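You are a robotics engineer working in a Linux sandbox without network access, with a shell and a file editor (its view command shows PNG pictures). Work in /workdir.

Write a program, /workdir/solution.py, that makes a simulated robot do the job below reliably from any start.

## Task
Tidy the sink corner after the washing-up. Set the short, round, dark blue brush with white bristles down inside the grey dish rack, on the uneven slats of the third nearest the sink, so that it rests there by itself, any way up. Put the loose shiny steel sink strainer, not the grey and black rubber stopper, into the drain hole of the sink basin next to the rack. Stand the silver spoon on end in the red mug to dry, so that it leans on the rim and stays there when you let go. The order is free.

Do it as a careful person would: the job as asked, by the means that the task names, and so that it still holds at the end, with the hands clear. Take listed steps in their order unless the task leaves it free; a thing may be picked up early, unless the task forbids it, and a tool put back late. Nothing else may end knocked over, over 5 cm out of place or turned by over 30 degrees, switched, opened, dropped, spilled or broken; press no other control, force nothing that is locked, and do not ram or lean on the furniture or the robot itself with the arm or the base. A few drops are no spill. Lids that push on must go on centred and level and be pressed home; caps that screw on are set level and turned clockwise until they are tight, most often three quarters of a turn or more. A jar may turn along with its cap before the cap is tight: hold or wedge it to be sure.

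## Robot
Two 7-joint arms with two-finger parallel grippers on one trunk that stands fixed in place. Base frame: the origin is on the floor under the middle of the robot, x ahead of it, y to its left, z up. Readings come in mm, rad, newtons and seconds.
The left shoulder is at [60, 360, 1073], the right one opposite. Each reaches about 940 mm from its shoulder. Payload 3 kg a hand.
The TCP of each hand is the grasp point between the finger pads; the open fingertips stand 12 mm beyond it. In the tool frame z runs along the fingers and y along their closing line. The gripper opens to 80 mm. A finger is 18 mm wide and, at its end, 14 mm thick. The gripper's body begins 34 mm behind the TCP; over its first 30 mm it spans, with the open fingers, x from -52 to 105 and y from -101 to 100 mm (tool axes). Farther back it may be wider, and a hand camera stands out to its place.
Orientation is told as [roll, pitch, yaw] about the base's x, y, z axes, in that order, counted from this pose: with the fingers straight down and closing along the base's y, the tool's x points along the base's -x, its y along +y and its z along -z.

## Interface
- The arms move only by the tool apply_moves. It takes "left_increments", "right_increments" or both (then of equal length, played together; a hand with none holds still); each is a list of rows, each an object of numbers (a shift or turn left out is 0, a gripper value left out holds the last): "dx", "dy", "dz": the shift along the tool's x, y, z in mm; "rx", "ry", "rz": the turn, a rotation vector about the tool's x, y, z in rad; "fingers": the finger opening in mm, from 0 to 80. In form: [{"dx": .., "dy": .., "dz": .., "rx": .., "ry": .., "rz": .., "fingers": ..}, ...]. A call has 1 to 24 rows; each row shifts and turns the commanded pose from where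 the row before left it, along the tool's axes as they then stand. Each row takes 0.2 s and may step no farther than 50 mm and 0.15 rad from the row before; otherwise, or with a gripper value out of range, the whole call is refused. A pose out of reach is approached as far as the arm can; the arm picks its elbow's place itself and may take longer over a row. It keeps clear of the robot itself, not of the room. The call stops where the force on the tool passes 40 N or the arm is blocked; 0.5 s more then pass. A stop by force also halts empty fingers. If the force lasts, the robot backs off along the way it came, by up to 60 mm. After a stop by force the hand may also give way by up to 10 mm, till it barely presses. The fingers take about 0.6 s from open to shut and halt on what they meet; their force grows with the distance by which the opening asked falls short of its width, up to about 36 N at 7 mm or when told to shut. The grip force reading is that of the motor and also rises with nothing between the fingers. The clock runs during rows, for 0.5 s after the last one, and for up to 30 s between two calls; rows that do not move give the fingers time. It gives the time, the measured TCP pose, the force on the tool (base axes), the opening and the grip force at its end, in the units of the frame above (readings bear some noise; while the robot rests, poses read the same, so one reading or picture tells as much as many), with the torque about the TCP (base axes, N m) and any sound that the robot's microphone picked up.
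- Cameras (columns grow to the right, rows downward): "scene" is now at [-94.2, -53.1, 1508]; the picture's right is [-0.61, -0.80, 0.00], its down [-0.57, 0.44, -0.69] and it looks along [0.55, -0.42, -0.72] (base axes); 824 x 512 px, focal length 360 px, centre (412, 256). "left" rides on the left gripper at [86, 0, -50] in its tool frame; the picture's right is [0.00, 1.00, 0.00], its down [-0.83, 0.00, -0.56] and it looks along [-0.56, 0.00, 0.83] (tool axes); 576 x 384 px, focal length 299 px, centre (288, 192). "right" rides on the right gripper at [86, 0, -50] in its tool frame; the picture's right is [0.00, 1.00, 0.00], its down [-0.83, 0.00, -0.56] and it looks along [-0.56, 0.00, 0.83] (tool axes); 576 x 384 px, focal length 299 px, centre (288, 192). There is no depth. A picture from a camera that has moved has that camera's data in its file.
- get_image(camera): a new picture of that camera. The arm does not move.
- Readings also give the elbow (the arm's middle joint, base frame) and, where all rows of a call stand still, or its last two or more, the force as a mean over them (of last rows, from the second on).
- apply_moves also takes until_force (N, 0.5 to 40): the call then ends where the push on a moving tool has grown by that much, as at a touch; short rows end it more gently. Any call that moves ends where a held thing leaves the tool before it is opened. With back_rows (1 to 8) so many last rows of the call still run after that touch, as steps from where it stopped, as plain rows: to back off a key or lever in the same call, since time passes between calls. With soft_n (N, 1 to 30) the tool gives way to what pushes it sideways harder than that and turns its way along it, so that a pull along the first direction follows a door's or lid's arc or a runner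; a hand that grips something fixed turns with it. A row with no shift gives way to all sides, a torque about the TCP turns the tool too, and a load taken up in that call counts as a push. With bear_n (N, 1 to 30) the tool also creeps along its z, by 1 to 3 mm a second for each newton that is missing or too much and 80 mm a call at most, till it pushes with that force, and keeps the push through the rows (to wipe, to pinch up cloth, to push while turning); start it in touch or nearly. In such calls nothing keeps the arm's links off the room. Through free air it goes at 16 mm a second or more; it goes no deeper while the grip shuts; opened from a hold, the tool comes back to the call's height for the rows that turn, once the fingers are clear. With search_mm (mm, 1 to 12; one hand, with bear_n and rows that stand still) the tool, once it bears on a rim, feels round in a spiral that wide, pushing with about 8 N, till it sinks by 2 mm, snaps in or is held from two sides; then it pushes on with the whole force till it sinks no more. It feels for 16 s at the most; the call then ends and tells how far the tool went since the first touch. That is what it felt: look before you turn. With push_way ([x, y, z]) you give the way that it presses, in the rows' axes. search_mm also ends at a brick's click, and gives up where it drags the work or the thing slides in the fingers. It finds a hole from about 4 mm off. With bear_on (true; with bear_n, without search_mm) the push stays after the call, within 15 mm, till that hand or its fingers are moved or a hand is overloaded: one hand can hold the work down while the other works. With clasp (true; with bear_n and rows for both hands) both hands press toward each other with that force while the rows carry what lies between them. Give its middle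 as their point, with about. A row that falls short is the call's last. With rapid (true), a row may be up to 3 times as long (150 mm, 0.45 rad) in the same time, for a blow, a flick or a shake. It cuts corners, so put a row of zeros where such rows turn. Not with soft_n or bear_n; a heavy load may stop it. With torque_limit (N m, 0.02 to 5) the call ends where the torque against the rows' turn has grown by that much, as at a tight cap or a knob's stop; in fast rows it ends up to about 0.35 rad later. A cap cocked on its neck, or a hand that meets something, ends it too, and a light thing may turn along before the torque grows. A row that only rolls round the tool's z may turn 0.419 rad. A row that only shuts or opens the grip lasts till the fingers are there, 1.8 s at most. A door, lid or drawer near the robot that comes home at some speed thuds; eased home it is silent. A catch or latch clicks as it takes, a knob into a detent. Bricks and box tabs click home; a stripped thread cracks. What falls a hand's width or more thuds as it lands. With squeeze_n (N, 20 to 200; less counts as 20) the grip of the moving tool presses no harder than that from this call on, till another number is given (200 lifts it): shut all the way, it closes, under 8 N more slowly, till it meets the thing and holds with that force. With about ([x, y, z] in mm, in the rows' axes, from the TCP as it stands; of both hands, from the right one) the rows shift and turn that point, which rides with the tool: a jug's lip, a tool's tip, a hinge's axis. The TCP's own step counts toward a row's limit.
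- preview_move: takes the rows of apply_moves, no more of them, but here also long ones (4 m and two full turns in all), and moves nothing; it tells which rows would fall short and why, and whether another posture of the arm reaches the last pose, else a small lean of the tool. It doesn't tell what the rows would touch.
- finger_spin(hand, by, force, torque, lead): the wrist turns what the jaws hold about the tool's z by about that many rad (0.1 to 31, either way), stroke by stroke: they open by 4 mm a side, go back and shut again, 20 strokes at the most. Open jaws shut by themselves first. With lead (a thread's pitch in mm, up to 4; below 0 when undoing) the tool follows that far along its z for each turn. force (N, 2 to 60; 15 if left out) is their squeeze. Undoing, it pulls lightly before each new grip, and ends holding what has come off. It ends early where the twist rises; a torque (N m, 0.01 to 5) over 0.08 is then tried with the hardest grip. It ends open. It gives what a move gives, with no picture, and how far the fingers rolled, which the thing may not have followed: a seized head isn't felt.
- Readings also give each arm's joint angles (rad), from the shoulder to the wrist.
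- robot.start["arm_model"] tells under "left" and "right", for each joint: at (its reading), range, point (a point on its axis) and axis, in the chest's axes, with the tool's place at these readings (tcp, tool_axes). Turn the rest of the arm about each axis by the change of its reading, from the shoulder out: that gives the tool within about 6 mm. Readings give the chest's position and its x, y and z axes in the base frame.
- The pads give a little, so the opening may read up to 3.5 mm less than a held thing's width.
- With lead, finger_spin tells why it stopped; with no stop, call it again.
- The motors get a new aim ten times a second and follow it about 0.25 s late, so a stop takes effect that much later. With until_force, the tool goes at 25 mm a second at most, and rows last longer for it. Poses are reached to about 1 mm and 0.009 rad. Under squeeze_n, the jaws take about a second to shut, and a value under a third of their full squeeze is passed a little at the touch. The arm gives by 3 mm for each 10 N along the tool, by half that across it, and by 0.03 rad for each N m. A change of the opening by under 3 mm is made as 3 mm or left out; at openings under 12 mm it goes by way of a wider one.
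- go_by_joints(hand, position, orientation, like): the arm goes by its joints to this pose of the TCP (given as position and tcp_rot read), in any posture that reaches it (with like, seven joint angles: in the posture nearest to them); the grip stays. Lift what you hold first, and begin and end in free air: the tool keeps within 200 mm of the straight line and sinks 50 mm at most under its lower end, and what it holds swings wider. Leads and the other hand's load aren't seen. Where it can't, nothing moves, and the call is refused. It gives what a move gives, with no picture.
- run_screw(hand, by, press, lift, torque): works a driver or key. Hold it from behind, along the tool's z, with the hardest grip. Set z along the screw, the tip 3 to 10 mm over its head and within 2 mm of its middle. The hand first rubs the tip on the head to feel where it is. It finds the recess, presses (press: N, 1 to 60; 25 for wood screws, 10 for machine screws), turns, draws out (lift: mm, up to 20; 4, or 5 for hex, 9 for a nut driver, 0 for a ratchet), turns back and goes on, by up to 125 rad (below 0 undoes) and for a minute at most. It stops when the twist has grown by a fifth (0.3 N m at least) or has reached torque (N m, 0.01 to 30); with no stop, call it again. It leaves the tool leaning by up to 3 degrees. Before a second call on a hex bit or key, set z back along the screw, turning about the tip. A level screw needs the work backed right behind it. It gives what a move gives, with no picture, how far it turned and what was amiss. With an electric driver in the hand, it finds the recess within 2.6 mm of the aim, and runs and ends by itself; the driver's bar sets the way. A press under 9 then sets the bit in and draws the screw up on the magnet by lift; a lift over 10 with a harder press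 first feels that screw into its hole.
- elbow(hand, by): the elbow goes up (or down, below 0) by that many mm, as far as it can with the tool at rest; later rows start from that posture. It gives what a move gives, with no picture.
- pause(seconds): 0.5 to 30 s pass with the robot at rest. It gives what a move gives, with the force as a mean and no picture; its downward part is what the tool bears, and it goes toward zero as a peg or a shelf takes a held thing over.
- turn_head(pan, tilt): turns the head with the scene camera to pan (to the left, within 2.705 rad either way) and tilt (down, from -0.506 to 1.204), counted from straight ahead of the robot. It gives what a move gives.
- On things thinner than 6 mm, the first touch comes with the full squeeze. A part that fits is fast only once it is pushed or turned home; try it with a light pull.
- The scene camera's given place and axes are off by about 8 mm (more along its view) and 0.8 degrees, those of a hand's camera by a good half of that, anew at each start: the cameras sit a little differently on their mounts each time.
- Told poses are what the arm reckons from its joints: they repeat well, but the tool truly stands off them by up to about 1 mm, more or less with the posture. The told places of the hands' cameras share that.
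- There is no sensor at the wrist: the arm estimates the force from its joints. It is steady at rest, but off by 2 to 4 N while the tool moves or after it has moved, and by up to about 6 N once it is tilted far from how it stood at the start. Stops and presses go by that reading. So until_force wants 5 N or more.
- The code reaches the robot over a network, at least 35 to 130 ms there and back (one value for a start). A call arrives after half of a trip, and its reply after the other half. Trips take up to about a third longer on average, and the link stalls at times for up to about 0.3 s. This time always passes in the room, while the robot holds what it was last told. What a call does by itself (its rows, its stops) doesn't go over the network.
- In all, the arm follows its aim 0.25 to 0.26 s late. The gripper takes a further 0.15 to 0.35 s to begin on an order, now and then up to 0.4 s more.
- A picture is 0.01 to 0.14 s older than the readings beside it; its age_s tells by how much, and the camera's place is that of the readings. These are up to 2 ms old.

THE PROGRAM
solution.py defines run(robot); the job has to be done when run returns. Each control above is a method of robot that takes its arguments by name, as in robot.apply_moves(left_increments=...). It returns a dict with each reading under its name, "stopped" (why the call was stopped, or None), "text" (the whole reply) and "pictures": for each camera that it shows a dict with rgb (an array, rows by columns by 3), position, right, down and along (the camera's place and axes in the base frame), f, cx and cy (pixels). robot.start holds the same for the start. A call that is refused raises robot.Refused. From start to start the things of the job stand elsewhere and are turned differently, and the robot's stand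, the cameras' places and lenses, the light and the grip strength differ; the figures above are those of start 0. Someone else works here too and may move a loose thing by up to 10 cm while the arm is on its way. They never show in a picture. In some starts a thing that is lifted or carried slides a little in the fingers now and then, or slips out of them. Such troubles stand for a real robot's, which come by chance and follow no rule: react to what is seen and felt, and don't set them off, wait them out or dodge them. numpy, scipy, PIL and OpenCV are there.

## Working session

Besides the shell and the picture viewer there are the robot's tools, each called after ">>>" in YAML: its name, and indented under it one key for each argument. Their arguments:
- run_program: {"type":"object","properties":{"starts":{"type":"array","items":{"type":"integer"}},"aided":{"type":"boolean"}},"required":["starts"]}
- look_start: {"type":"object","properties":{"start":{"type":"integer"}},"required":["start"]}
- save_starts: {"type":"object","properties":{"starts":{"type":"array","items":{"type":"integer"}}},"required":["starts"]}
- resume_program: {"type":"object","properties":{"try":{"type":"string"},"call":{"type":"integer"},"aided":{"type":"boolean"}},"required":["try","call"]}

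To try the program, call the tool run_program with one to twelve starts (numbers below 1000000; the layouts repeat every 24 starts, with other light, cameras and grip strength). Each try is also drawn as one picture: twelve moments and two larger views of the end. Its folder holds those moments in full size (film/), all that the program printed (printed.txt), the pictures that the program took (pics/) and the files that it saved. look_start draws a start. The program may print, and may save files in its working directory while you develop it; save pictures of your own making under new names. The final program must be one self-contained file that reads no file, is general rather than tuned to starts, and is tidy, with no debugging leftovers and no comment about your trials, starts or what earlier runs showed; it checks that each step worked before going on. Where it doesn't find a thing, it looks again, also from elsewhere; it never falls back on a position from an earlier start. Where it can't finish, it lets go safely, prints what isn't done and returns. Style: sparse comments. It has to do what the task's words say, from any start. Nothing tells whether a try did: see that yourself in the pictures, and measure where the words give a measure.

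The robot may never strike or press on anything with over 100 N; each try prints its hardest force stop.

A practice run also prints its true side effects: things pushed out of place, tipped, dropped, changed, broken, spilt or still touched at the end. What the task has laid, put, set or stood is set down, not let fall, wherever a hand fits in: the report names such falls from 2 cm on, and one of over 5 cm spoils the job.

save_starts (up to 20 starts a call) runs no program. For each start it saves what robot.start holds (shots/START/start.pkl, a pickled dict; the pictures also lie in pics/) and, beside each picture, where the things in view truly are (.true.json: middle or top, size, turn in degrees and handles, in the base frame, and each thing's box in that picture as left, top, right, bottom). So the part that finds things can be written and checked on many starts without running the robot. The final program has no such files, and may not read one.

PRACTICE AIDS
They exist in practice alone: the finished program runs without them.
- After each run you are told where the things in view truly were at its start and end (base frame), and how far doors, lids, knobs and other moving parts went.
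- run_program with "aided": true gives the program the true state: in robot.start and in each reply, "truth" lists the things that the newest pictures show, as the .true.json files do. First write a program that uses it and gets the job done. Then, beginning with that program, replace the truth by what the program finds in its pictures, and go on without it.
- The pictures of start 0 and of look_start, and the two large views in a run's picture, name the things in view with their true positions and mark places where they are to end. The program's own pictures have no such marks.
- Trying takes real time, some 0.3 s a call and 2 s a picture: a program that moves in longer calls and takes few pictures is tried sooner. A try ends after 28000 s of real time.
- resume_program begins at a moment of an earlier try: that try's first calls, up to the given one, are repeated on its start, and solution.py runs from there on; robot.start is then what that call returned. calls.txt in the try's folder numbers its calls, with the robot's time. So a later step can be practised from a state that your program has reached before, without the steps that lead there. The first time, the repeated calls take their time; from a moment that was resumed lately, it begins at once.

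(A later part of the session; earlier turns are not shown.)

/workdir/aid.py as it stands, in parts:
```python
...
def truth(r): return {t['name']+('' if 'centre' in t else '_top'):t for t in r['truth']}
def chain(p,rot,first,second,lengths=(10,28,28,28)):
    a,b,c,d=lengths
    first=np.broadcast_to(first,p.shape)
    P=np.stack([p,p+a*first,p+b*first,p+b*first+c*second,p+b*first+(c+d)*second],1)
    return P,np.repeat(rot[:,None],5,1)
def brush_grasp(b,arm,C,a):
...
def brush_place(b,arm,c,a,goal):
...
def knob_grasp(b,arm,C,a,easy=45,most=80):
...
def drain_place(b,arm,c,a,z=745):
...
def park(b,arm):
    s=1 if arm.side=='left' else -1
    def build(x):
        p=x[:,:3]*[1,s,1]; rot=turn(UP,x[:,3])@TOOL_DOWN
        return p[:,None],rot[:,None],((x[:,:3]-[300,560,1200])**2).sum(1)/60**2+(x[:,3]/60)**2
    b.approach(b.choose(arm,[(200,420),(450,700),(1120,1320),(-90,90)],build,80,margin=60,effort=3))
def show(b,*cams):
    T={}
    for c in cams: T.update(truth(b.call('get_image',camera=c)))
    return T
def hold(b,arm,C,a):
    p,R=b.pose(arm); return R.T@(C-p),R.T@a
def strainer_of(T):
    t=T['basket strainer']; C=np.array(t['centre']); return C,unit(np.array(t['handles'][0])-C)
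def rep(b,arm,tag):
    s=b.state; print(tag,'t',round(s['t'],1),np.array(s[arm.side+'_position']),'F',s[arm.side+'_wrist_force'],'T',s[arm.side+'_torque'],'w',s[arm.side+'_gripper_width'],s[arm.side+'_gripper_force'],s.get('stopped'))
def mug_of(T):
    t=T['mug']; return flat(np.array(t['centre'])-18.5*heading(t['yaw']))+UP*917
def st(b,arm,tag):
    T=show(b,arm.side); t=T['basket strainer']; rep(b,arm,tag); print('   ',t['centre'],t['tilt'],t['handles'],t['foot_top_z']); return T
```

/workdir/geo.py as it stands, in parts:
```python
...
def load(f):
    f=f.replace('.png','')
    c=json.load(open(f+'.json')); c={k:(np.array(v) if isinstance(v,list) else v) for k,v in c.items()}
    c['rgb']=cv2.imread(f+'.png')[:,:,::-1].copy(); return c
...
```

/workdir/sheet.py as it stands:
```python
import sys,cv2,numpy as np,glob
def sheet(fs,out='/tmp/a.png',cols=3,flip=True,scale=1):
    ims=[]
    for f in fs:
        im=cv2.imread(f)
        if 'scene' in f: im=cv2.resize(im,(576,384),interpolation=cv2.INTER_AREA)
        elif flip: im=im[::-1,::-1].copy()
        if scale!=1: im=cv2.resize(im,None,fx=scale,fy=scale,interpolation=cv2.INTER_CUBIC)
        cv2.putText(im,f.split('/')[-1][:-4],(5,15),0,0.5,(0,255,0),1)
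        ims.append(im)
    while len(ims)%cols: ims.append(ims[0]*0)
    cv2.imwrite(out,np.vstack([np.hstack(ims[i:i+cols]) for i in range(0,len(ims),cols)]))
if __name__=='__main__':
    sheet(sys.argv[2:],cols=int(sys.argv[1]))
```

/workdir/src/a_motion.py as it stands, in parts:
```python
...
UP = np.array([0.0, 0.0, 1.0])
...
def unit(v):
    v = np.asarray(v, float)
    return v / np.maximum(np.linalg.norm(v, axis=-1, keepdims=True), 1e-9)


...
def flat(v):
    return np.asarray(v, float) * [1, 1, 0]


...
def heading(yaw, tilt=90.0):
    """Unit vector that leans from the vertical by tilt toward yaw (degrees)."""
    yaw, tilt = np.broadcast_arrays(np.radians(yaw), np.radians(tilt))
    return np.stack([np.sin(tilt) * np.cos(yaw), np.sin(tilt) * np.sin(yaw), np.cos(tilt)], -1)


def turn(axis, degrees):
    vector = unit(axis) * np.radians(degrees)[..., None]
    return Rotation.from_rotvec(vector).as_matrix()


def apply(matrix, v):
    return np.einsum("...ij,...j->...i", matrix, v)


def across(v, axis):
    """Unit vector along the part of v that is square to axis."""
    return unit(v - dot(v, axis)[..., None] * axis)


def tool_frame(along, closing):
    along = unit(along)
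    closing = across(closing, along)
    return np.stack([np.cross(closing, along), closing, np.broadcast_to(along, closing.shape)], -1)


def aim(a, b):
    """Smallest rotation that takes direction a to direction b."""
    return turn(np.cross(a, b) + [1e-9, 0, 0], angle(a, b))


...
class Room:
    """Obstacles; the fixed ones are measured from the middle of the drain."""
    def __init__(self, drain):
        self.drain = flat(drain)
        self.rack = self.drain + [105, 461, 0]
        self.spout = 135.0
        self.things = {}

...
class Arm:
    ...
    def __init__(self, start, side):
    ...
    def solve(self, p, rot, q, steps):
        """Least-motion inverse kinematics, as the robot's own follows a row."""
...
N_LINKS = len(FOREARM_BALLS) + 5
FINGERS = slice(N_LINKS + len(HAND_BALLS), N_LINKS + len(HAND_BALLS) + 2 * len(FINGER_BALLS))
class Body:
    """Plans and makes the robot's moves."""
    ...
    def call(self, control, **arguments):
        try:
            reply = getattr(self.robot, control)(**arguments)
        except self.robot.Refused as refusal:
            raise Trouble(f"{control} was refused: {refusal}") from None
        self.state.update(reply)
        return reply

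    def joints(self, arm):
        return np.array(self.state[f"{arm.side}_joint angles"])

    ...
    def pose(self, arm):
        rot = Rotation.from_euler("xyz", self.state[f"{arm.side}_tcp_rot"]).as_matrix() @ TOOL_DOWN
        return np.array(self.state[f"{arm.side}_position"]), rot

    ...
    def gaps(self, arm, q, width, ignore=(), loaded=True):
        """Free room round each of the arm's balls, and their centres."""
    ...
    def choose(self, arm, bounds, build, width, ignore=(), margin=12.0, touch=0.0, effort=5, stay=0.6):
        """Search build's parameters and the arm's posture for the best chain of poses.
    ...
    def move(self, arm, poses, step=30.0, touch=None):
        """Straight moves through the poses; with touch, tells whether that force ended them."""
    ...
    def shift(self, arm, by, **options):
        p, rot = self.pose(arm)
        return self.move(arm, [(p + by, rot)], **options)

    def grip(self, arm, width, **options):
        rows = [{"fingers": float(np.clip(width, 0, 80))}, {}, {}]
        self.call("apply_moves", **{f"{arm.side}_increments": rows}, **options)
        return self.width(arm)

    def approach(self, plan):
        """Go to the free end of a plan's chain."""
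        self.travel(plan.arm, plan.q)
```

>>> resume_program:
  try: "009_start7"
  call: 57
  aided: true

```text
start 7: the program crashed; ended at 74 s after 5 calls; force stops 0; side effects: none; picture: runs/010_start7/film.png
truly, at the start (base frame, mm): palm brush middle [767.0, -301.0, 958.0], turned -6.0 degrees; dish rack top [619.0, 14.0, 941.0], turned -90.0 degrees; basket strainer middle [771.0, -395.0, 951.0], turned -89.0 degrees; basket drain hole top [509.0, -349.0, 728.0], turned -90.0 degrees; spoon middle [286.0, 234.0, 919.0], turned -23.0 degrees; pull-down spray head middle [586.0, -369.0, 1147.0], slid to -0.0 (shut 0.0, open 75.0); tap spout middle [691.0, -471.0, 1252.0], turned to -45.1 degrees (shut -45.0, open 48.0); dish rack middle [639.0, 115.0, 979.0], turned -90.0 degrees; mug middle [310.0, 39.0, 957.0], turned -53.0 degrees; brush soap button middle [772.0, -254.0, 957.0], slid to -0.0 (shut 0.0, open 6.0); disposer stopper middle [742.0, -176.0, 930.0], turned -90.0 degrees; tap lever middle [699.0, -621.0, 990.0], turned to -0.0 degrees (shut 0.0, open 42.0); tap heat knob middle [752.0, -616.0, 991.0], turned to -0.0 degrees (shut 0.0, open 90.0); ribbed drip mat middle [731.0, -552.0, 923.0], turned -90.0 degrees
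truly, at the end (base frame, mm): palm brush middle [617.0, 14.0, 970.0], turned 1.0 degrees; dish rack top [619.0, 14.0, 941.0], turned -90.0 degrees; basket strainer middle [509.0, -348.0, 755.0], turned 0.0 degrees; basket drain hole top [509.0, -349.0, 728.0], turned -90.0 degrees; spoon middle [286.0, 234.0, 919.0], turned -23.0 degrees; disposer stopper middle [742.0, -176.0, 930.0], turned -90.0 degrees; tea towel middle [431.0, 425.0, 913.0], its own corners [[305.0, 515.0, 911.0], [303.0, 509.0, 913.0], [313.0, 510.0, 914.0], [314.0, 513.0, 916.0]], 26% lying open; ribbed drip mat middle [731.0, -552.0, 923.0], turned -90.0 degrees; brush soap button middle [616.0, 62.0, 970.0], slid to -0.0 (shut 0.0, open 6.0); mug middle [310.0, 39.0, 957.0], turned -53.0 degrees; left sink cupboard door middle [252.0, -316.0, 439.0], turned to 0.0 degrees (shut 0.0, open 108.0)
truly, parts that move: pull-down spray head slides from 0 (shut) to 75 (open) mm: -0 at the start, -0 to -0 on the way, -0 at the end; tap spout turns from -45 (shut) to 48 (open) degrees: -45.1 at the start, -45.1 to -45.1 on the way, -45.1 at the end; brush soap button slides from 0 (shut) to 6 (open) mm: -0 at the start, -0 to -0 on the way, -0 at the end; tap lever turns from 0 (shut) to 42 (open) degrees: -0 at the start, -0 to -0 on the way, -0 at the end; tap heat knob turns from 0 (shut) to 90 (open) degrees: -0 at the start, -0 to -0 on the way, -0 at the end; left sink cupboard door turns from 0 (shut) to 108 (open) degrees: 0 at the start, 0 to 0 on the way, 0 at the end
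start t 69.7 [ 511.9 -340.2  839.4] F [0.0, -0.4, -0.7] T [0.11, -0.01, -0.13] w 25.8 0.1 None
    [509.0, -348.0, 755.0] 20 [[509.0, -340.0, 777.0]] [716.0, 795.0]
29.821849177433588 10.000000000649319
above t 72.2 [ 510.8 -314.5  821.8] F [1.9, -2.1, 1.7] T [0.32, 0.22, 0.0] w 25.8 0.1 None
    [509.0, -348.0, 755.0] 20 [[509.0, -340.0, 777.0]] [716.0, 795.0]
Traceback (most recent call last):
  File "solution.py", line 13, in run
    b.move(R,[(K,new)],step=10); b.grip(R,0,squeeze_n=20); st(b,R,'grip')
    ~~~~~~^^^^^^^^^^^^^^^^^^^^^
  File "<string>", line 402, in move
<run_path>.Trouble: stopped in row 4 (right hand): the arm was blocked; the commanded pose is now the measured one
```

View /workdir/runs/010_start7/film.png

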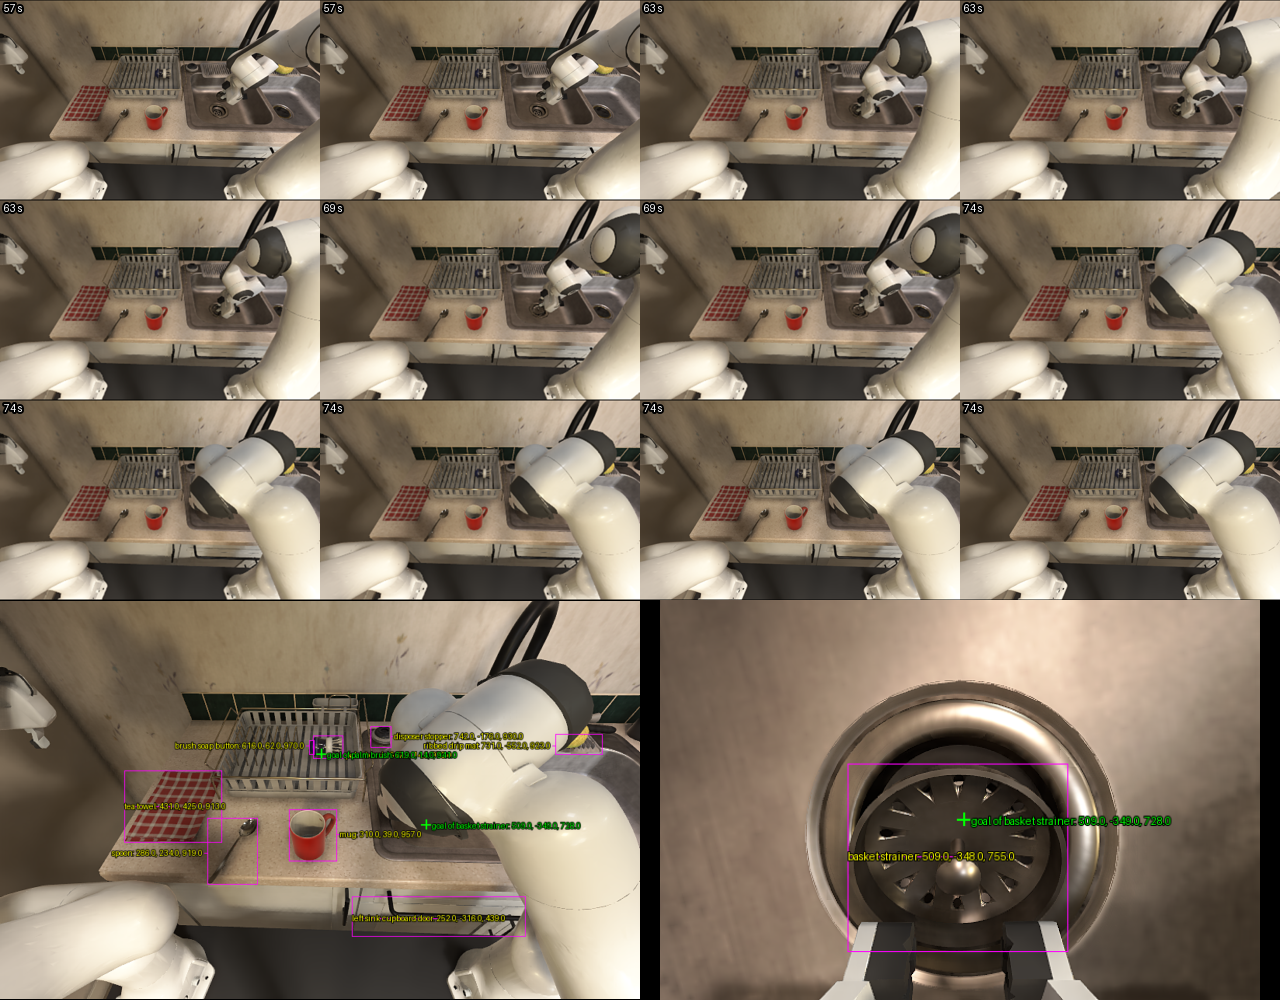

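```bash
cd /workdir && cat runs/010_start7/calls.txt | tail -8; ls runs/010_start7/pics | tail -5; cat runs/010_start7/printed.txt | tail -3
```

```text
55 67.2 s apply_moves
56 67.3 s get_image
57 68.6 s apply_moves
58 69.7 s pause
59 69.8 s get_image
60 72.2 s apply_moves
61 72.4 s get_image
62 73.7 s apply_moves
074_right.json
074_right.png
076_right.json
076_right.png
    ~~~~~~^^^^^^^^^^^^^^^^^^^^^
  File "<string>", line 402, in move
<run_path>.Trouble: stopped in row 4 (right hand): the arm was blocked; the commanded pose is now the measured one
```

```bash
cd /workdir && cat > solution.py <<'EOF'
exec(open('/workdir/aid.py').read())
def run(robot):
    b=Body(robot); R,L=b.arms['right'],b.arms['left']
    b.room=Room([509,-349,0]); D=b.room.drain
    R.__init__(pickle.load(open('/workdir/shots/7/start.pkl','rb')),'right')
    b.call('pause',seconds=.5)
    T=st(b,R,'start'); S,sa=strainer_of(T)
    p,rot=b.pose(R)
    new=aim(rot[:,2],-sa)@rot
    new=turn(new[:,1],10)@new
    K=S+23.5*sa-new[:,2]*2
    q=b.joints(R)[None]
    for k in np.linspace(0,1,10):
        r_=Rotation.from_rotvec(Rotation.from_matrix(new@rot.T).as_rotvec()*k).as_matrix()@rot
        q,ok=R.solve((p+(K-new[:,2]*50-p)*k)[None],r_[None],q,4)
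    for d in (50,30,20,10,0):
        q,ok=R.solve((K-new[:,2]*d)[None],new[None],q,4); g,c=b.gaps(R,q,26); print(d,q,ok,g[0,:N_LINKS].min(),g[0,:N_LINKS].argmin(),g[0,N_LINKS:FINGERS.start].min())
    pl=knob_grasp(b,R,S,sa,easy=15); print('knob',pl.x,pl.gap,pl.q)
    b.approach(pl); b.move(R,pl.poses[::-1],step=10); b.grip(R,0,squeeze_n=20); st(b,R,'grip')
    b.shift(R,UP*20); T=st(b,R,'lift'); c,a=hold(b,R,*strainer_of(T)); print(c,a*100)
    p,rot=b.pose(R); rot=aim(rot@a,UP)@rot
    b.move(R,[(D+UP*770-rot@c,rot)],step=10); st(b,R,'centred')
    hit=b.shift(R,-UP*45,touch=6,step=3); st(b,R,'down %s'%hit)
    p,rot=b.pose(R)
    r=b.call('apply_moves',right_increments=[{}]*3,bear_n=8,search_mm=6,push_way=(rot.T@-UP).tolist()); print(r['text'][:300]); st(b,R,'search')
    b.grip(R,26); st(b,R,'open')
    p,rot=b.pose(R); b.shift(R,UP*60); st(b,R,'up')
EOF
```

```text
(no output)
```

>>> resume_program:
  try: "009_start7"
  call: 57
  aided: true

```text
start 7: the program ran to its end; ended at 98 s after 20 calls; force stops 0; side effects: none; picture: runs/011_start7/film.png
truly, at the start (base frame, mm): palm brush middle [767.0, -301.0, 958.0], turned -6.0 degrees; dish rack top [619.0, 14.0, 941.0], turned -90.0 degrees; basket strainer middle [771.0, -395.0, 951.0], turned -89.0 degrees; basket drain hole top [509.0, -349.0, 728.0], turned -90.0 degrees; spoon middle [286.0, 234.0, 919.0], turned -23.0 degrees; pull-down spray head middle [586.0, -369.0, 1147.0], slid to -0.0 (shut 0.0, open 75.0); tap spout middle [691.0, -471.0, 1252.0], turned to -45.1 degrees (shut -45.0, open 48.0); dish rack middle [639.0, 115.0, 979.0], turned -90.0 degrees; mug middle [310.0, 39.0, 957.0], turned -53.0 degrees; brush soap button middle [772.0, -254.0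, 957.0], slid to -0.0 (shut 0.0, open 6.0); disposer stopper middle [742.0, -176.0, 930.0], turned -90.0 degrees; tap lever middle [699.0, -621.0, 990.0], turned to -0.0 degrees (shut 0.0, open 42.0); tap heat knob middle [752.0, -616.0, 991.0], turned to -0.0 degrees (shut 0.0, open 90.0); ribbed drip mat middle [731.0, -552.0, 923.0], turned -90.0 degrees
truly, at the end (base frame, mm): palm brush middle [617.0, 14.0, 970.0], turned 1.0 degrees; dish rack top [619.0, 14.0, 941.0], turned -90.0 degrees; basket strainer middle [508.0, -351.0, 735.0], turned 1.0 degrees; basket drain hole top [509.0, -349.0, 728.0], turned -90.0 degrees; spoon middle [286.0, 234.0, 919.0], turned -23.0 degrees; disposer stopper middle [742.0, -176.0, 930.0], turned -90.0 degrees; ribbed drip mat middle [731.0, -552.0, 923.0], turned -90.0 degrees; pull-down spray head middle [586.0, -369.0, 1147.0], slid to -0.0 (shut 0.0, open 75.0); tea towel middle [431.0, 425.0, 913.0], its own corners [[305.0, 515.0, 911.0], [303.0, 509.0, 913.0], [313.0, 510.0, 914.0], [314.0, 513.0, 916.0]], 26% lying open
truly, parts that move: pull-down spray head slides from 0 (shut) to 75 (open) mm: -0 at the start, -0 to -0 on the way, -0 at the end; tap spout turns from -45 (shut) to 48 (open) degrees: -45.1 at the start, -45.1 to -45.1 on the way, -45.1 at the end; brush soap button slides from 0 (shut) to 6 (open) mm: -0 at the start, -0 to -0 on the way, -0 at the end; tap lever turns from 0 (shut) to 42 (open) degrees: -0 at the start, -0 to -0 on the way, -0 at the end; tap heat knob turns from 0 (shut) to 90 (open) degrees: -0 at the start, -0 to -0 on the way, -0 at the end; left sink cupboard door turns from 0 (shut) to 108 (open) degrees: 0 at the start, 0 to 0 on the way, 0 at the end
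start t 69.7 [ 511.9 -340.2  839.4] F [0.0, -0.4, -0.8] T [0.12, 0.0, -0.13] w 25.8 0.1 None
    [509.0, -348.0, 755.0] 20 [[509.0, -340.0, 777.0]] [716.0, 795.0]
50 [[ 1.3  0.6 -1.   2.4  0.1  0.6 -1.1]] [ True] 9.768112182617188 12 25.112998962402344
30 [[ 1.3  0.6 -1.   2.4  0.1  0.5 -1.1]] [ True] -7.058162689208984 12 31.457565307617188
20 [[ 1.2  0.7 -0.9  2.4  0.1  0.5 -1.1]] [ True] -14.339008331298828 12 35.960609436035156
10 [[ 1.2  0.7 -0.9  2.4  0.1  0.5 -1.1]] [ True] -20.228134155273438 12 34.146888732910156
0 [[ 1.2  0.7 -0.9  2.4  0.1  0.5 -1.1]] [ True] -23.948429107666016 12 32.0924072265625
knob [ 0.  44.5 -0.5  0.1  0.4  0.2 -0.2] 9.981590270996094 [ 1.2  0.4 -0.9  2.4 -0.   0.6 -2. ]
grip t 79.3 [ 509.5 -339.1  778.7] F [1.2, -0.9, 2.4] T [0.25, 0.17, 0.05] w 14.8 21.2 None
    [510.0, -348.0, 755.0] 19 [[510.0, -340.0, 777.0]] [716.0, 795.0]
lift t 80.3 [ 509.7 -339.   799.2] F [0.9, -1.3, -0.3] T [0.27, 0.14, 0.04] w 14.8 20.6 None
    [510.0, -348.0, 776.0] 19 [[510.0, -340.0, 798.0]] [736.0, 815.0]
[ 0.6  0.2 24.9] [  -0.1   -0.2 -100. ]
centred t 82.8 [ 508.8 -348.4  795.6] F [0.3, 0.2, -0.7] T [0.08, 0.07, -0.06] w 14.8 20.1 None
    [509.0, -349.0, 771.0] 1 [[509.0, -349.0, 794.0]] [742.0, 799.0]
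down True t 86.6 [ 508.8 -348.7  759.5] F [0.6, -1.3, 2.4] T [0.12, -0.01, -0.08] w 14.8 21.1 None
    [509.0, -349.0, 735.0] 0 [[509.0, -349.0, 758.0]] [707.0, 762.0]
t: 94.4
left_position: [315.3, 567.5, 1200.9]
left_tcp_rot: [-0.002, 0.0, 0.124]
left_wrist_force: [-0.5, 0.6, 0.2]
left_mean force: [-0.3, 0.47, 0.17]
left_torque: [0.06, 0.01, 0.13]
left_gripper_width: 79.9
left_gripper_force: 0.0
left_joint angles: [-0.093, -0.815, -0.405, 2.388, -0.29, 1.529, -0
search t 94.4 [ 507.2 -350.8  759.1] F [2.0, 0.9, 2.6] T [0.05, 0.2, 0.02] w 14.7 21.1 None
    [508.0, -351.0, 735.0] 1 [[508.0, -351.0, 758.0]] [707.0, 763.0]
open t 96.1 [ 507.2 -350.9  759.1] F [1.5, 0.1, 1.5] T [0.07, 0.18, 0.02] w 25.8 0.0 None
    [508.0, -351.0, 735.0] 1 [[508.0, -351.0, 758.0]] [706.0, 763.0]
up t 97.5 [ 506.6 -351.3  818.4] F [1.3, -0.5, 0.0] T [-0.01, 0.29, -0.01] w 25.8 0.0 None
    [508.0, -351.0, 735.0] 1 [[508.0, -351.0, 758.0]] [706.0, 763.0]
```

```bash
cd /workdir && cat >> aid.py <<'EOF'
def spoon_frame(t):
    d=heading(t['yaw']); return flat(t['centre'])+UP*910, np.stack([d,np.cross(UP,d),UP],1)
def spoon_grasp(b,arm,O,F):
    def build(x):
        s,tilt,flip=x.T[:3]
        along=apply(F,np.stack([np.sin(np.radians(tilt)),0*s,-np.cos(np.radians(tilt))],1))
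        rot=tool_frame(along,F[:,1]*np.sign(flip)[:,None])
        low=12*np.cos(np.radians(tilt))+9*np.sin(np.radians(tilt))
        p=O+F[:,0]*(s-8*np.sin(np.radians(tilt)))[:,None]+UP*(low+1)[:,None]
        P,R=chain(p,rot,UP,UP+0*p,(15,50,30,30))
        return P,R,((s+34)/5)**2+((tilt-32)/6)**2
    return b.choose(arm,[(-45,-20),(5,40),(-1,1)],build,30,ignore=['spoon'],touch=14,effort=7,margin=8)
def spoon_place(b,arm,o,f,M):
    def build(x):
        yaw,spin,lean=x.T[:3]
        out=heading(yaw); up=heading(yaw,lean)
        face=apply(turn(up,spin),across(-out,up))
        F=np.stack([-up,np.cross(face,-up),face],-1)
        rot=F@f.T
        tip=M-out*12+UP*2
        p=tip-apply(rot,o+f@[94.5,0,12])
        P,R=chain(p,rot,up,UP+0*p,(30,60,35,35))
        return P,R,((lean-20)/5)**2+(np.sin(np.radians(spin))/.5)**2+(spin/120)**2
    return b.choose(arm,[(-180,180),(-180,180),(8,24)],build,20,ignore=['mug'],effort=8)
def sp(b,arm,tag):
    T=show(b,arm.side); t=T.get('spoon',{}); rep(b,arm,tag); print('   ',t.get('centre'),t.get('yaw'),t.get('tilt'),t.get('handles'),t.get('foot_top_z')); return T
EOF
cat > solution.py <<'EOF'
exec(open('/workdir/aid.py').read())
def run(robot):
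    b=Body(robot); T=truth(robot.start); R,L=b.arms['right'],b.arms['left']
    b.room=Room(T['basket drain hole_top']['top']); D=b.room.drain
    S,sa=D+[262,-46,951],unit([16,3,16.9]); B=D+[258,47.5,958]; ba=heading(-96)
    b.room.things={'strainer':[(S+10*sa,S+10*sa,40)],'brush':[(B-25*ba,B+15*ba,31)]}
    park(b,L); b.call('turn_head',pan=0.1,tilt=.85); T=show(b,'scene')
    M=mug_of(T); b.room.things['mug']=[(M+20*UP,M+70*UP,55)]
    pl=brush_grasp(b,R,B,ba); print('brush',pl.x,pl.gap,pl.q)
    b.approach(pl); b.grip(R,72); T=show(b,'right'); print(T['palm brush']['centre'],B)
    b.move(R,pl.poses[::-1],step=15)
    b.grip(R,0,squeeze_n=30)
    c,a=hold(b,R,B,ba); del b.room.things['brush']
    R.load=np.array([[*(c+a*s),32] for s in (-30,0,22)])
    b.shift(R,UP*12-ba*6,step=10); b.move(R,pl.poses[2:],step=20)
    pl=brush_place(b,R,c,a,D+[110,363,941]); print('place',pl.x,pl.gap,pl.q)
    b.approach(pl)
    b.move(R,pl.poses[:0:-1]); print(b.shift(R,-UP*35,touch=6,step=4))
    b.grip(R,66); R.load=np.zeros((0,4)); b.move(R,pl.poses[1:]); T=show(b,'right'); print(T['palm brush'])
    B=np.array(T['palm brush']['centre']); b.room.things['brush']=[(B,B,50)]
    b.grip(R,32)
    pl=knob_grasp(b,R,S,sa); print('knob',pl.x,pl.gap,pl.q)
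    b.approach(pl); T=st(b,R,'above')
    b.move(R,pl.poses[::-1],step=10); st(b,R,'at')
    b.grip(R,0,squeeze_n=20); st(b,R,'grip')
    b.shift(R,UP*12,step=10); b.move(R,pl.poses[2:],step=20); T=st(b,R,'lifted')
    c,a=hold(b,R,*strainer_of(T)); print('in hand',c,a*100); del b.room.things['strainer']
    R.load=np.array([[*(c+a*8),41],[*(c-a*22),8]])
    pl=drain_place(b,R,c,a,z=756); print('drain',pl.x,pl.gap,pl.q)
    b.approach(pl)
    b.move(R,pl.poses[:1:-1]); st(b,R,'low')
    for i in range(3):
        hit=b.shift(R,-UP*(60 if i==0 else 10),touch=6,step=4); st(b,R,'down %s'%hit)
    b.grip(R,26); st(b,R,'open'); R.load=np.zeros((0,4))
    b.move(R,pl.poses[2:]); st(b,R,'up')
    park(b,R); T=show(b,'scene'); O,F=spoon_frame(T['spoon']); M=mug_of(T)
    pl=min([p for p in (spoon_grasp(b,A,O,F) for A in (L,R)) if p],key=lambda p:p.cost); A=pl.arm; print('spoon',A.side,pl.x,pl.gap,pl.q)
    b.grip(A,30); b.approach(pl); sp(b,A,'above'); b.move(A,pl.poses[:0:-1]); hit=b.shift(A,-UP*22,touch=5,step=3); sp(b,A,'down %s'%hit)
    b.shift(A,UP*1); b.grip(A,0,squeeze_n=40); T=sp(b,A,'grip'); p,rot=b.pose(A); o,f=rot.T@(O-p),rot.T@F
    b.move(A,pl.poses[1:]); sp(b,A,'lifted'); p,rot=b.pose(A); print(p+rot@(o+f@[0,0,9]))
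    A.load=np.array([[*(o+f@[s,0,9]),r] for s,r in ((-88,8),(-60,8),(0,10),(30,12),(55,21),(75,21))])
    pl=spoon_place(b,A,o,f,M); print('mug',pl.x,pl.gap,pl.q)
    b.approach(pl); sp(b,A,'above'); b.move(A,pl.poses[:0:-1],step=15); sp(b,A,'in')
    hit=b.move(A,[(2*pl.poses[0][0]-pl.poses[1][0],pl.poses[0][1])],touch=5,step=3); sp(b,A,'down %s'%hit)
    b.grip(A,22); sp(b,A,'open'); p,rot=b.pose(A); b.shift(A,-rot[:,2]*40); sp(b,A,'away'); show(b,'scene')
EOF
```

```text
(no output)
```

>>> run_program:
  starts: [4]
  aided: true

```text
start 4: the program crashed; ended at 70 s after 54 calls; force stops 0; side effects: none; picture: runs/012_start4/film.png
truly, at the start (base frame, mm): palm brush middle [917.0, -252.0, 958.0], turned -6.0 degrees; dish rack top [769.0, 64.0, 941.0], turned -90.0 degrees; basket strainer middle [921.0, -345.0, 951.0], turned -89.0 degrees; basket drain hole top [659.0, -299.0, 728.0], turned -90.0 degrees; spoon middle [484.0, 241.0, 919.0], turned 117.0 degrees; pull-down spray head middle [736.0, -319.0, 1147.0], slid to -0.0 (shut 0.0, open 75.0); mug middle [413.0, 7.0, 957.0], turned -68.0 degrees; dish rack middle [789.0, 164.0, 979.0], turned -90.0 degrees
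truly, at the end (base frame, mm): palm brush middle [780.0, 69.0, 971.0], turned -166.0 degrees; dish rack top [769.0, 64.0, 941.0], turned -90.0 degrees; basket strainer middle [658.0, -299.0, 755.0], turned -9.0 degrees; basket drain hole top [659.0, -299.0, 728.0], turned -90.0 degrees; spoon middle [484.0, 241.0, 919.0], turned 117.0 degrees; tea towel middle [581.0, 475.0, 913.0], its own corners [[455.0, 565.0, 911.0], [453.0, 559.0, 913.0], [463.0, 560.0, 914.0], [464.0, 563.0, 916.0]], 26% lying open
truly, parts that move: pull-down spray head slides from 0 (shut) to 75 (open) mm: -0 at the start, -0 to -0 on the way, -0 at the end; brush soap button slides from 0 (shut) to 6 (open) mm: -0 at the start, -0 to -0 on the way, -0 at the end; tap lever turns from 0 (shut) to 42 (open) degrees: -0 at the start, -0 to -0 on the way, -0 at the end; tap spout turns from -45 (shut) to 48 (open) degrees: -45.1 at the start, -45.1 to -45.1 on the way, -45.1 at the end; tap heat knob turns from 0 (shut) to 90 (open) degrees: -0 at the start, -0 to -0 on the way, -0 at the end; left sink cupboard door turns from 0 (shut) to 108 (open) degrees: 0 at the start, 0 to 0 on the way, 0 at the end
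', 'centre': [780.0, 69.0, 971.0], 'size': [59.0, 59.0, 83.0], 'yaw': -166.0, 'tilt': 90, 'foot_top_z': [930.0, 1013.0]}
knob [ 73.8 -40.8  -0.1   0.   -0.9   0.1   0.4] 8.509231567382812 [ 0.9  1.4 -1.5  1.1  0.9  1.   0.1]
above t 38.0 [ 884.9 -305.9 1023. ] F [-0.7, -1.7, 0.2] T [0.24, -0.2, 0.08] w 31.6 0.1 None
    [921.0, -345.0, 951.0] 44 [[937.0, -343.0, 968.0]] [900.0, 1003.0]
at t 40.8 [ 937.3 -340.9  970.7] F [-0.6, -1.5, 0.7] T [0.26, -0.04, 0.11] w 31.6 0.2 None
    [919.0, -349.0, 946.0] 34 [[932.0, -347.0, 965.0]] [897.0, 995.0]
grip t 42.9 [ 937.2 -341.   970.9] F [-0.3, -1.4, -0.2] T [0.16, 0.01, 0.09] w 14.4 20.6 None
    [918.0, -347.0, 946.0] 34 [[930.0, -341.0, 965.0]] [893.0, 999.0]
lifted t 45.8 [ 885.  -305.9 1022.8] F [-0.8, -2.8, -0.8] T [0.15, -0.05, 0.11] w 14.4 20.9 None
    [866.0, -312.0, 998.0] 33 [[877.0, -306.0, 1017.0]] [945.0, 1050.0]
in hand [29.3 -0.  12.4] [-85.5  -0.1 -51.8]
drain [62.6 22.7  0.3 -0.   0. ] 6.74932861328125 [ 1.   0.7 -1.1  2.   1.5  1.1 -2. ]
low t 55.3 [ 665.7 -284.7  832.9] F [-1.2, -2.6, 3.3] T [0.16, 0.0, 0.01] w 14.4 20.8 None
    [658.0, -300.0, 805.0] 23 [[662.0, -292.0, 827.0]] [761.0, 850.0]
down True t 59.1 [ 666.4 -284.8  783. ] F [-2.4, -2.5, 3.8] T [-0.12, -0.02, -0.06] w 14.4 20.3 None
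    [658.0, -300.0, 755.0] 21 [[663.0, -292.0, 777.0]] [712.0, 799.0]
down True t 60.2 [ 666.1 -284.7  783. ] F [-2.6, -1.2, 2.8] T [0.0, -0.08, 0.07] w 14.4 20.8 None
    [658.0, -299.0, 755.0] 21 [[662.0, -292.0, 777.0]] [711.0, 799.0]
down True t 61.4 [ 666.  -284.6  782.9] F [-1.8, -2.9, 3.5] T [0.2, 0.0, 0.06] w 14.4 20.6 None
    [658.0, -299.0, 755.0] 21 [[662.0, -292.0, 777.0]] [711.0, 799.0]
open t 63.0 [ 666.  -283.9  783.1] F [-1.9, -1.6, 2.9] T [0.0, -0.09, -0.04] w 25.4 0.2 None
    [658.0, -299.0, 755.0] 21 [[662.0, -292.0, 777.0]] [711.0, 799.0]
up t 64.8 [ 687.3 -287.1  910.8] F [-2.4, -1.6, 1.2] T [0.13, -0.18, -0.08] w 25.4 0.2 None
    [658.0, -299.0, 755.0] 21 [[662.0, -292.0, 777.0]] [711.0, 799.0]
Traceback (most recent call last):
  File "solution.py", line 36, in run
    park(b,R); T=show(b,'scene'); O,F=spoon_frame(T['spoon']); M=mug_of(T)
                                                                 ~~~~~~^^^
  File "<string>", line 69, in mug_of
KeyError: 'mug'
```

```bash
cd /workdir && head -6 runs/012_start4/printed.txt;  tail -4 runs/012_start4/calls.txt; python3 sheet.py 3 $(ls runs/012_start4/pics/*_right.png | sed -n '2,7p;12,13p') $(ls runs/012_start4/pics/*_scene.png | tail -1)
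```

```text
brush [25.6  2.2 -1.   0.6  2.9  0.1 -0.2 -0.2  1. ] 11.2528076171875 [ 0.6  0.9 -0.7  1.1  0.5  0.9  1.7]
[917.0, -252.0, 958.0] [ 917.  -251.5  958. ]
place [  8.8 162.2 -21.1  -1.4] 13.7440185546875 [ 0.9  0.9 -0.7  0.8  0.4  1.3  1.8]
True
{'name': 'palm brush', 'centre': [780.0, 69.0, 971.0], 'size': [59.0, 59.0, 83.0], 'yaw': -166.0, 'tilt': 90, 'foot_top_z': [930.0, 1013.0]}
knob [ 73.8 -40.8  -0.1   0.   -0.9   0.1   0.4] 8.509231567382812 [ 0.9  1.4 -1.5  1.1  0.9  1.   0.1]
51 66.6 s go_by_joints
52 68.3 s go_by_joints
53 69.9 s go_by_joints
54 70.0 s get_image
```

View /tmp/a.png

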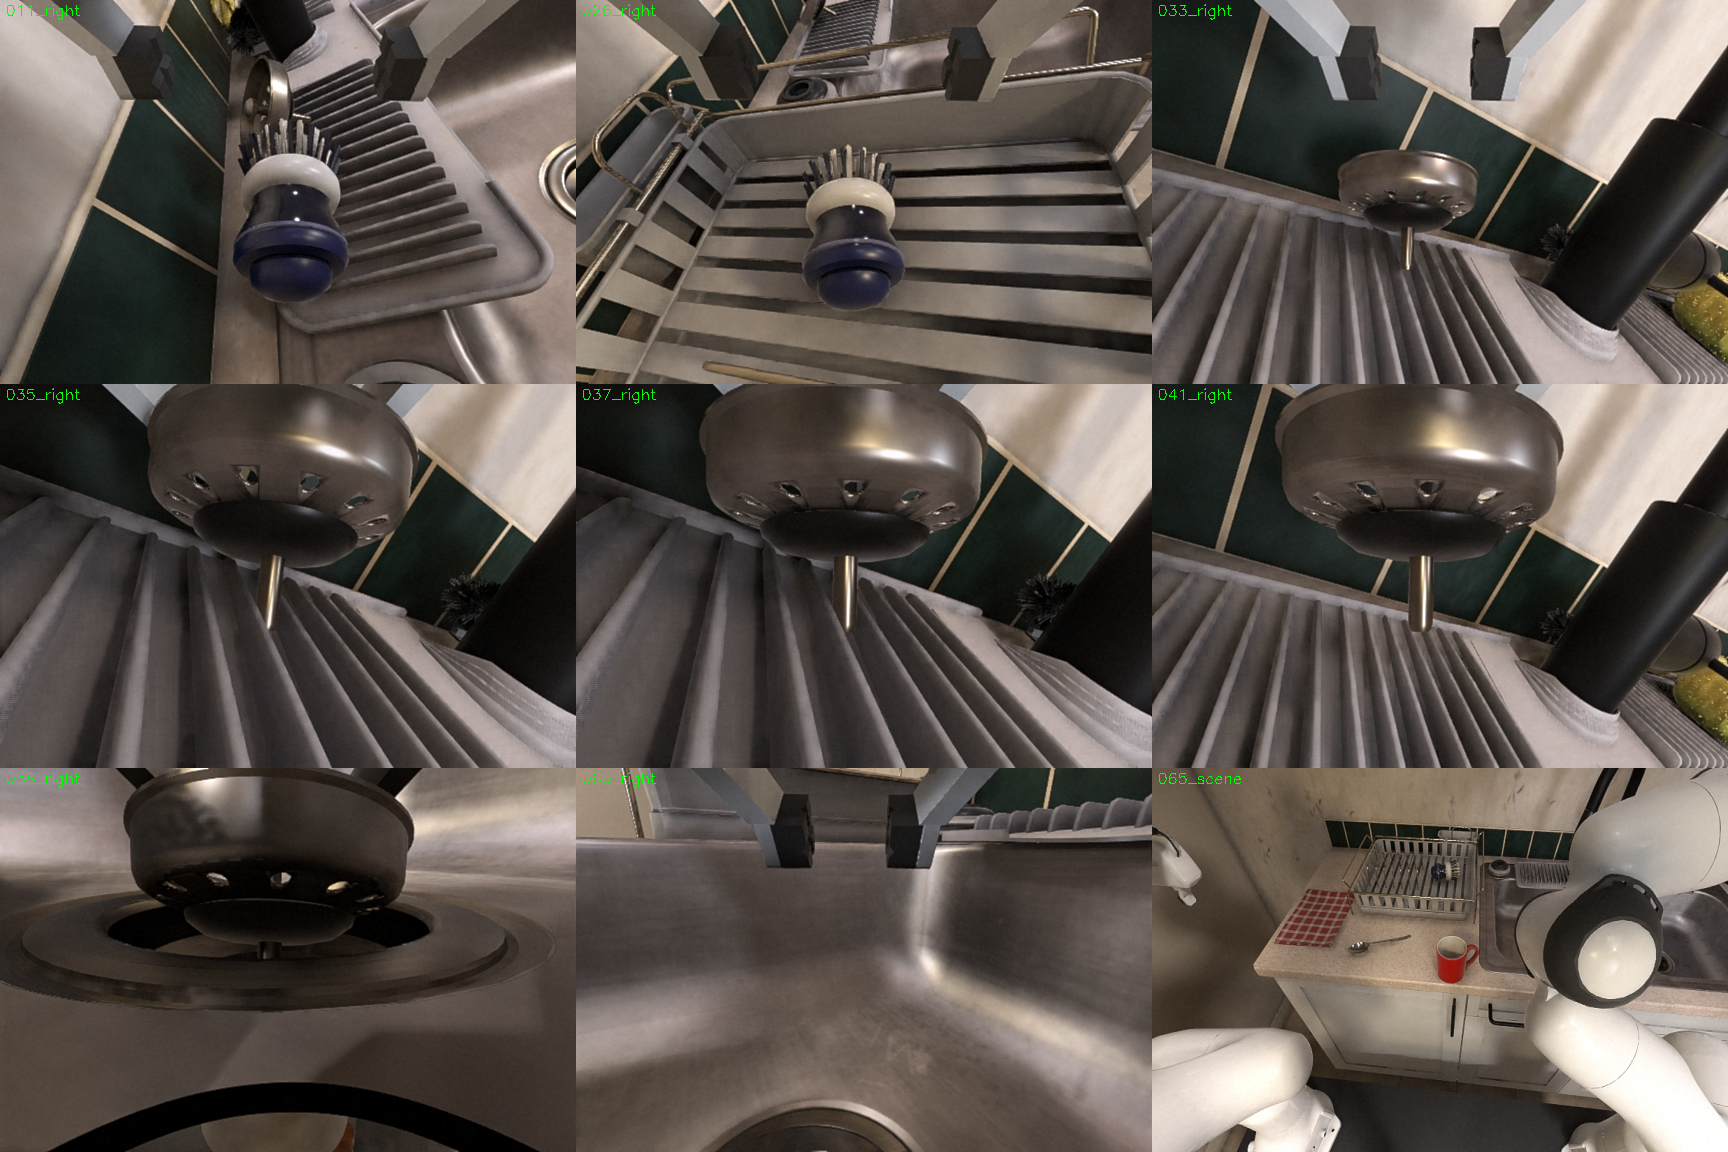

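```bash
cd /workdir && cp solution.py e_all.py && cat > solution.py <<'EOF'
exec(open('/workdir/aid.py').read())
def run(robot):
    b=Body(robot); R,L=b.arms['right'],b.arms['left']
    b.room=Room([659,-299,0]); D=b.room.drain
    S0=pickle.load(open('/workdir/shots/4/start.pkl','rb')); R.__init__(S0,'right'); L.__init__(S0,'left')
    b.call('pause',seconds=.5)
    T={'spoon':dict(centre=[484.,241,919],yaw=117),'mug':dict(centre=[413.,7,957],yaw=-68)}
    O,F=spoon_frame(T['spoon']); M=mug_of(T); b.room.things['mug']=[(M+20*UP,M+70*UP,55)]
    pl=min([p for p in (spoon_grasp(b,A,O,F) for A in (L,R)) if p],key=lambda p:p.cost); A=pl.arm; print('spoon',A.side,pl.x,pl.gap,pl.q)
    b.grip(A,30); b.approach(pl); sp(b,A,'above'); b.move(A,pl.poses[:0:-1]); hit=b.shift(A,-UP*22,touch=5,step=3); sp(b,A,'down %s'%hit); print(pl.poses[0][0])
    b.shift(A,UP*1); b.grip(A,0,squeeze_n=40); T=sp(b,A,'grip'); p,rot=b.pose(A); o,f=rot.T@(O-p),rot.T@F
    b.move(A,pl.poses[1:]); sp(b,A,'lifted'); p,rot=b.pose(A); print(p+rot@(o+f@[0,0,9]))
    A.load=np.array([[*(o+f@[s,0,9]),r] for s,r in ((-88,8),(-60,8),(0,10),(30,12),(55,21),(75,21))])
    pl=spoon_place(b,A,o,f,M); print('mug',pl.x,pl.gap,pl.q)
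    b.approach(pl); sp(b,A,'above'); b.move(A,pl.poses[:0:-1],step=15); sp(b,A,'in')
    hit=b.move(A,[(2*pl.poses[0][0]-pl.poses[1][0],pl.poses[0][1])],touch=5,step=3); sp(b,A,'down %s'%hit)
    b.grip(A,22); sp(b,A,'open'); p,rot=b.pose(A); b.shift(A,-rot[:,2]*40); sp(b,A,'away'); show(b,'scene')
EOF
```

```text
(no output)
```

>>> resume_program:
  try: "012_start4"
  call: 53
  aided: true

```text
start 4: the program ran to its end; ended at 103 s after 27 calls; force stops 0; side effects: none; picture: runs/013_start4/film.png
truly, at the start (base frame, mm): palm brush middle [917.0, -252.0, 958.0], turned -6.0 degrees; dish rack top [769.0, 64.0, 941.0], turned -90.0 degrees; basket strainer middle [921.0, -345.0, 951.0], turned -89.0 degrees; basket drain hole top [659.0, -299.0, 728.0], turned -90.0 degrees; spoon middle [484.0, 241.0, 919.0], turned 117.0 degrees; pull-down spray head middle [736.0, -319.0, 1147.0], slid to -0.0 (shut 0.0, open 75.0); mug middle [413.0, 7.0, 957.0], turned -68.0 degrees; dish rack middle [789.0, 164.0, 979.0], turned -90.0 degrees
truly, at the end (base frame, mm): palm brush middle [780.0, 69.0, 971.0], turned -166.0 degrees; dish rack top [769.0, 64.0, 941.0], turned -90.0 degrees; basket strainer middle [658.0, -299.0, 755.0], turned -9.0 degrees; basket drain hole top [659.0, -299.0, 728.0], turned -90.0 degrees; spoon middle [419.0, 50.0, 1002.0], turned -118.0 degrees; mug middle [413.0, 7.0, 957.0], turned -68.0 degrees; brush soap button middle [769.0, 116.0, 971.0], slid to -0.0 (shut 0.0, open 6.0); dish rack middle [789.0, 164.0, 979.0], turned -90.0 degrees; tea towel middle [581.0, 475.0, 913.0], its own corners [[455.0, 565.0, 911.0], [453.0, 559.0, 913.0], [463.0, 560.0, 914.0], [464.0, 563.0, 916.0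]], 26% lying open
truly, parts that move: pull-down spray head slides from 0 (shut) to 75 (open) mm: -0 at the start, -0 to -0 on the way, -0 at the end; brush soap button slides from 0 (shut) to 6 (open) mm: -0 at the start, -0 to -0 on the way, -0 at the end; tap lever turns from 0 (shut) to 42 (open) degrees: -0 at the start, -0 to -0 on the way, -0 at the end; left sink cupboard door turns from 0 (shut) to 108 (open) degrees: 0 at the start, 0 to 0 on the way, 0 at the end; pan cupboard door turns from 0 (shut) to 108 (open) degrees: 0 at the start, 0 to 0 on the way, 0 at the end
spoon left [-20.6  11.8  -0.1] 4.176462173461914 [ 0.4 -0.1 -0.   2.3 -0.2  1.1 -0.7]
above t 76.9 [ 493.8  221.6 1035.3] F [-2.0, -1.6, -0.2] T [0.34, -0.08, -0.08] w 30.0 0.1 None
    [484.0, 241.0, 919.0] 117.0 0 [[496.0, 218.0, 918.0]] [910.0, 928.0]
down True t 81.9 [494.5 220.4 923.9] F [0.2, -1.1, -1.4] T [0.28, 0.06, 0.04] w 30.0 0.1 None
    [484.0, 241.0, 919.0] 117.0 0 [[496.0, 218.0, 918.0]] [910.0, 928.0]
[494.1 221.2 924.6]
grip t 84.5 [494.5 220.2 924.9] F [0.5, -1.2, -2.3] T [0.34, 0.1, 0.06] w 8.2 40.9 None
    [484.0, 241.0, 919.0] 117.0 0 [[496.0, 217.0, 919.0]] [910.0, 928.0]
lifted t 86.5 [ 494.1  222.1 1035.1] F [-2.7, -1.6, -3.5] T [0.41, -0.2, -0.1] w 8.2 41.0 None
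    [483.0, 242.0, 1029.0] 118.0 0 [[496.0, 219.0, 1029.0]] [1020.0, 1039.0]
[ 483.4  242.9 1029.4]
mug [  54.1 -172.    13.6] 4.065666198730469 [ 0.6 -0.1 -0.3  2.3  1.4  1.8 -2.2]
above t 93.6 [ 424.7   50.8 1161.1] F [0.1, -2.3, 2.1] T [-0.09, 0.13, -0.11] w 8.2 41.4 None
    [419.0, 41.0, 1140.0] -127.0 103 [[422.0, 46.0, 1165.0]] [1045.0, 1234.0]
in t 96.0 [ 420.4   44.9 1062.6] F [-0.5, -2.7, 1.0] T [-0.22, 0.18, -0.22] w 8.2 41.2 None
    [415.0, 35.0, 1042.0] -125.0 104 [[418.0, 40.0, 1067.0]] [947.0, 1136.0]
down True t 99.4 [ 416.8   39.3 1031.5] F [-1.7, -4.3, 0.2] T [-0.41, 0.31, -0.11] w 8.2 40.8 None
    [411.0, 30.0, 1010.0] -127.0 103 [[414.0, 35.0, 1036.0]] [916.0, 1105.0]
open t 101.5 [ 417.    39.5 1031.5] F [-1.3, -3.4, -0.5] T [-0.35, 0.27, -0.16] w 21.8 0.2 None
    [417.0, 50.0, 1002.0] -116.0 119 [[422.0, 61.0, 1026.0]] [915.0, 1090.0]
away t 102.5 [ 436.    74.  1029.4] F [-0.5, -4.2, -1.6] T [-0.45, 0.37, -0.2] w 21.8 0.2 None
    [419.0, 50.0, 1002.0] -118.0 120 [[425.0, 61.0, 1025.0]] [915.0, 1089.0]
```

```bash
cd /workdir && python3 sheet.py 3 $(ls runs/013_start4/pics/*_left.png | tail -9 | sed -n '1p;3,9p') $(ls runs/013_start4/pics/*_scene.png | tail -1)
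```

```text
(no output)
```

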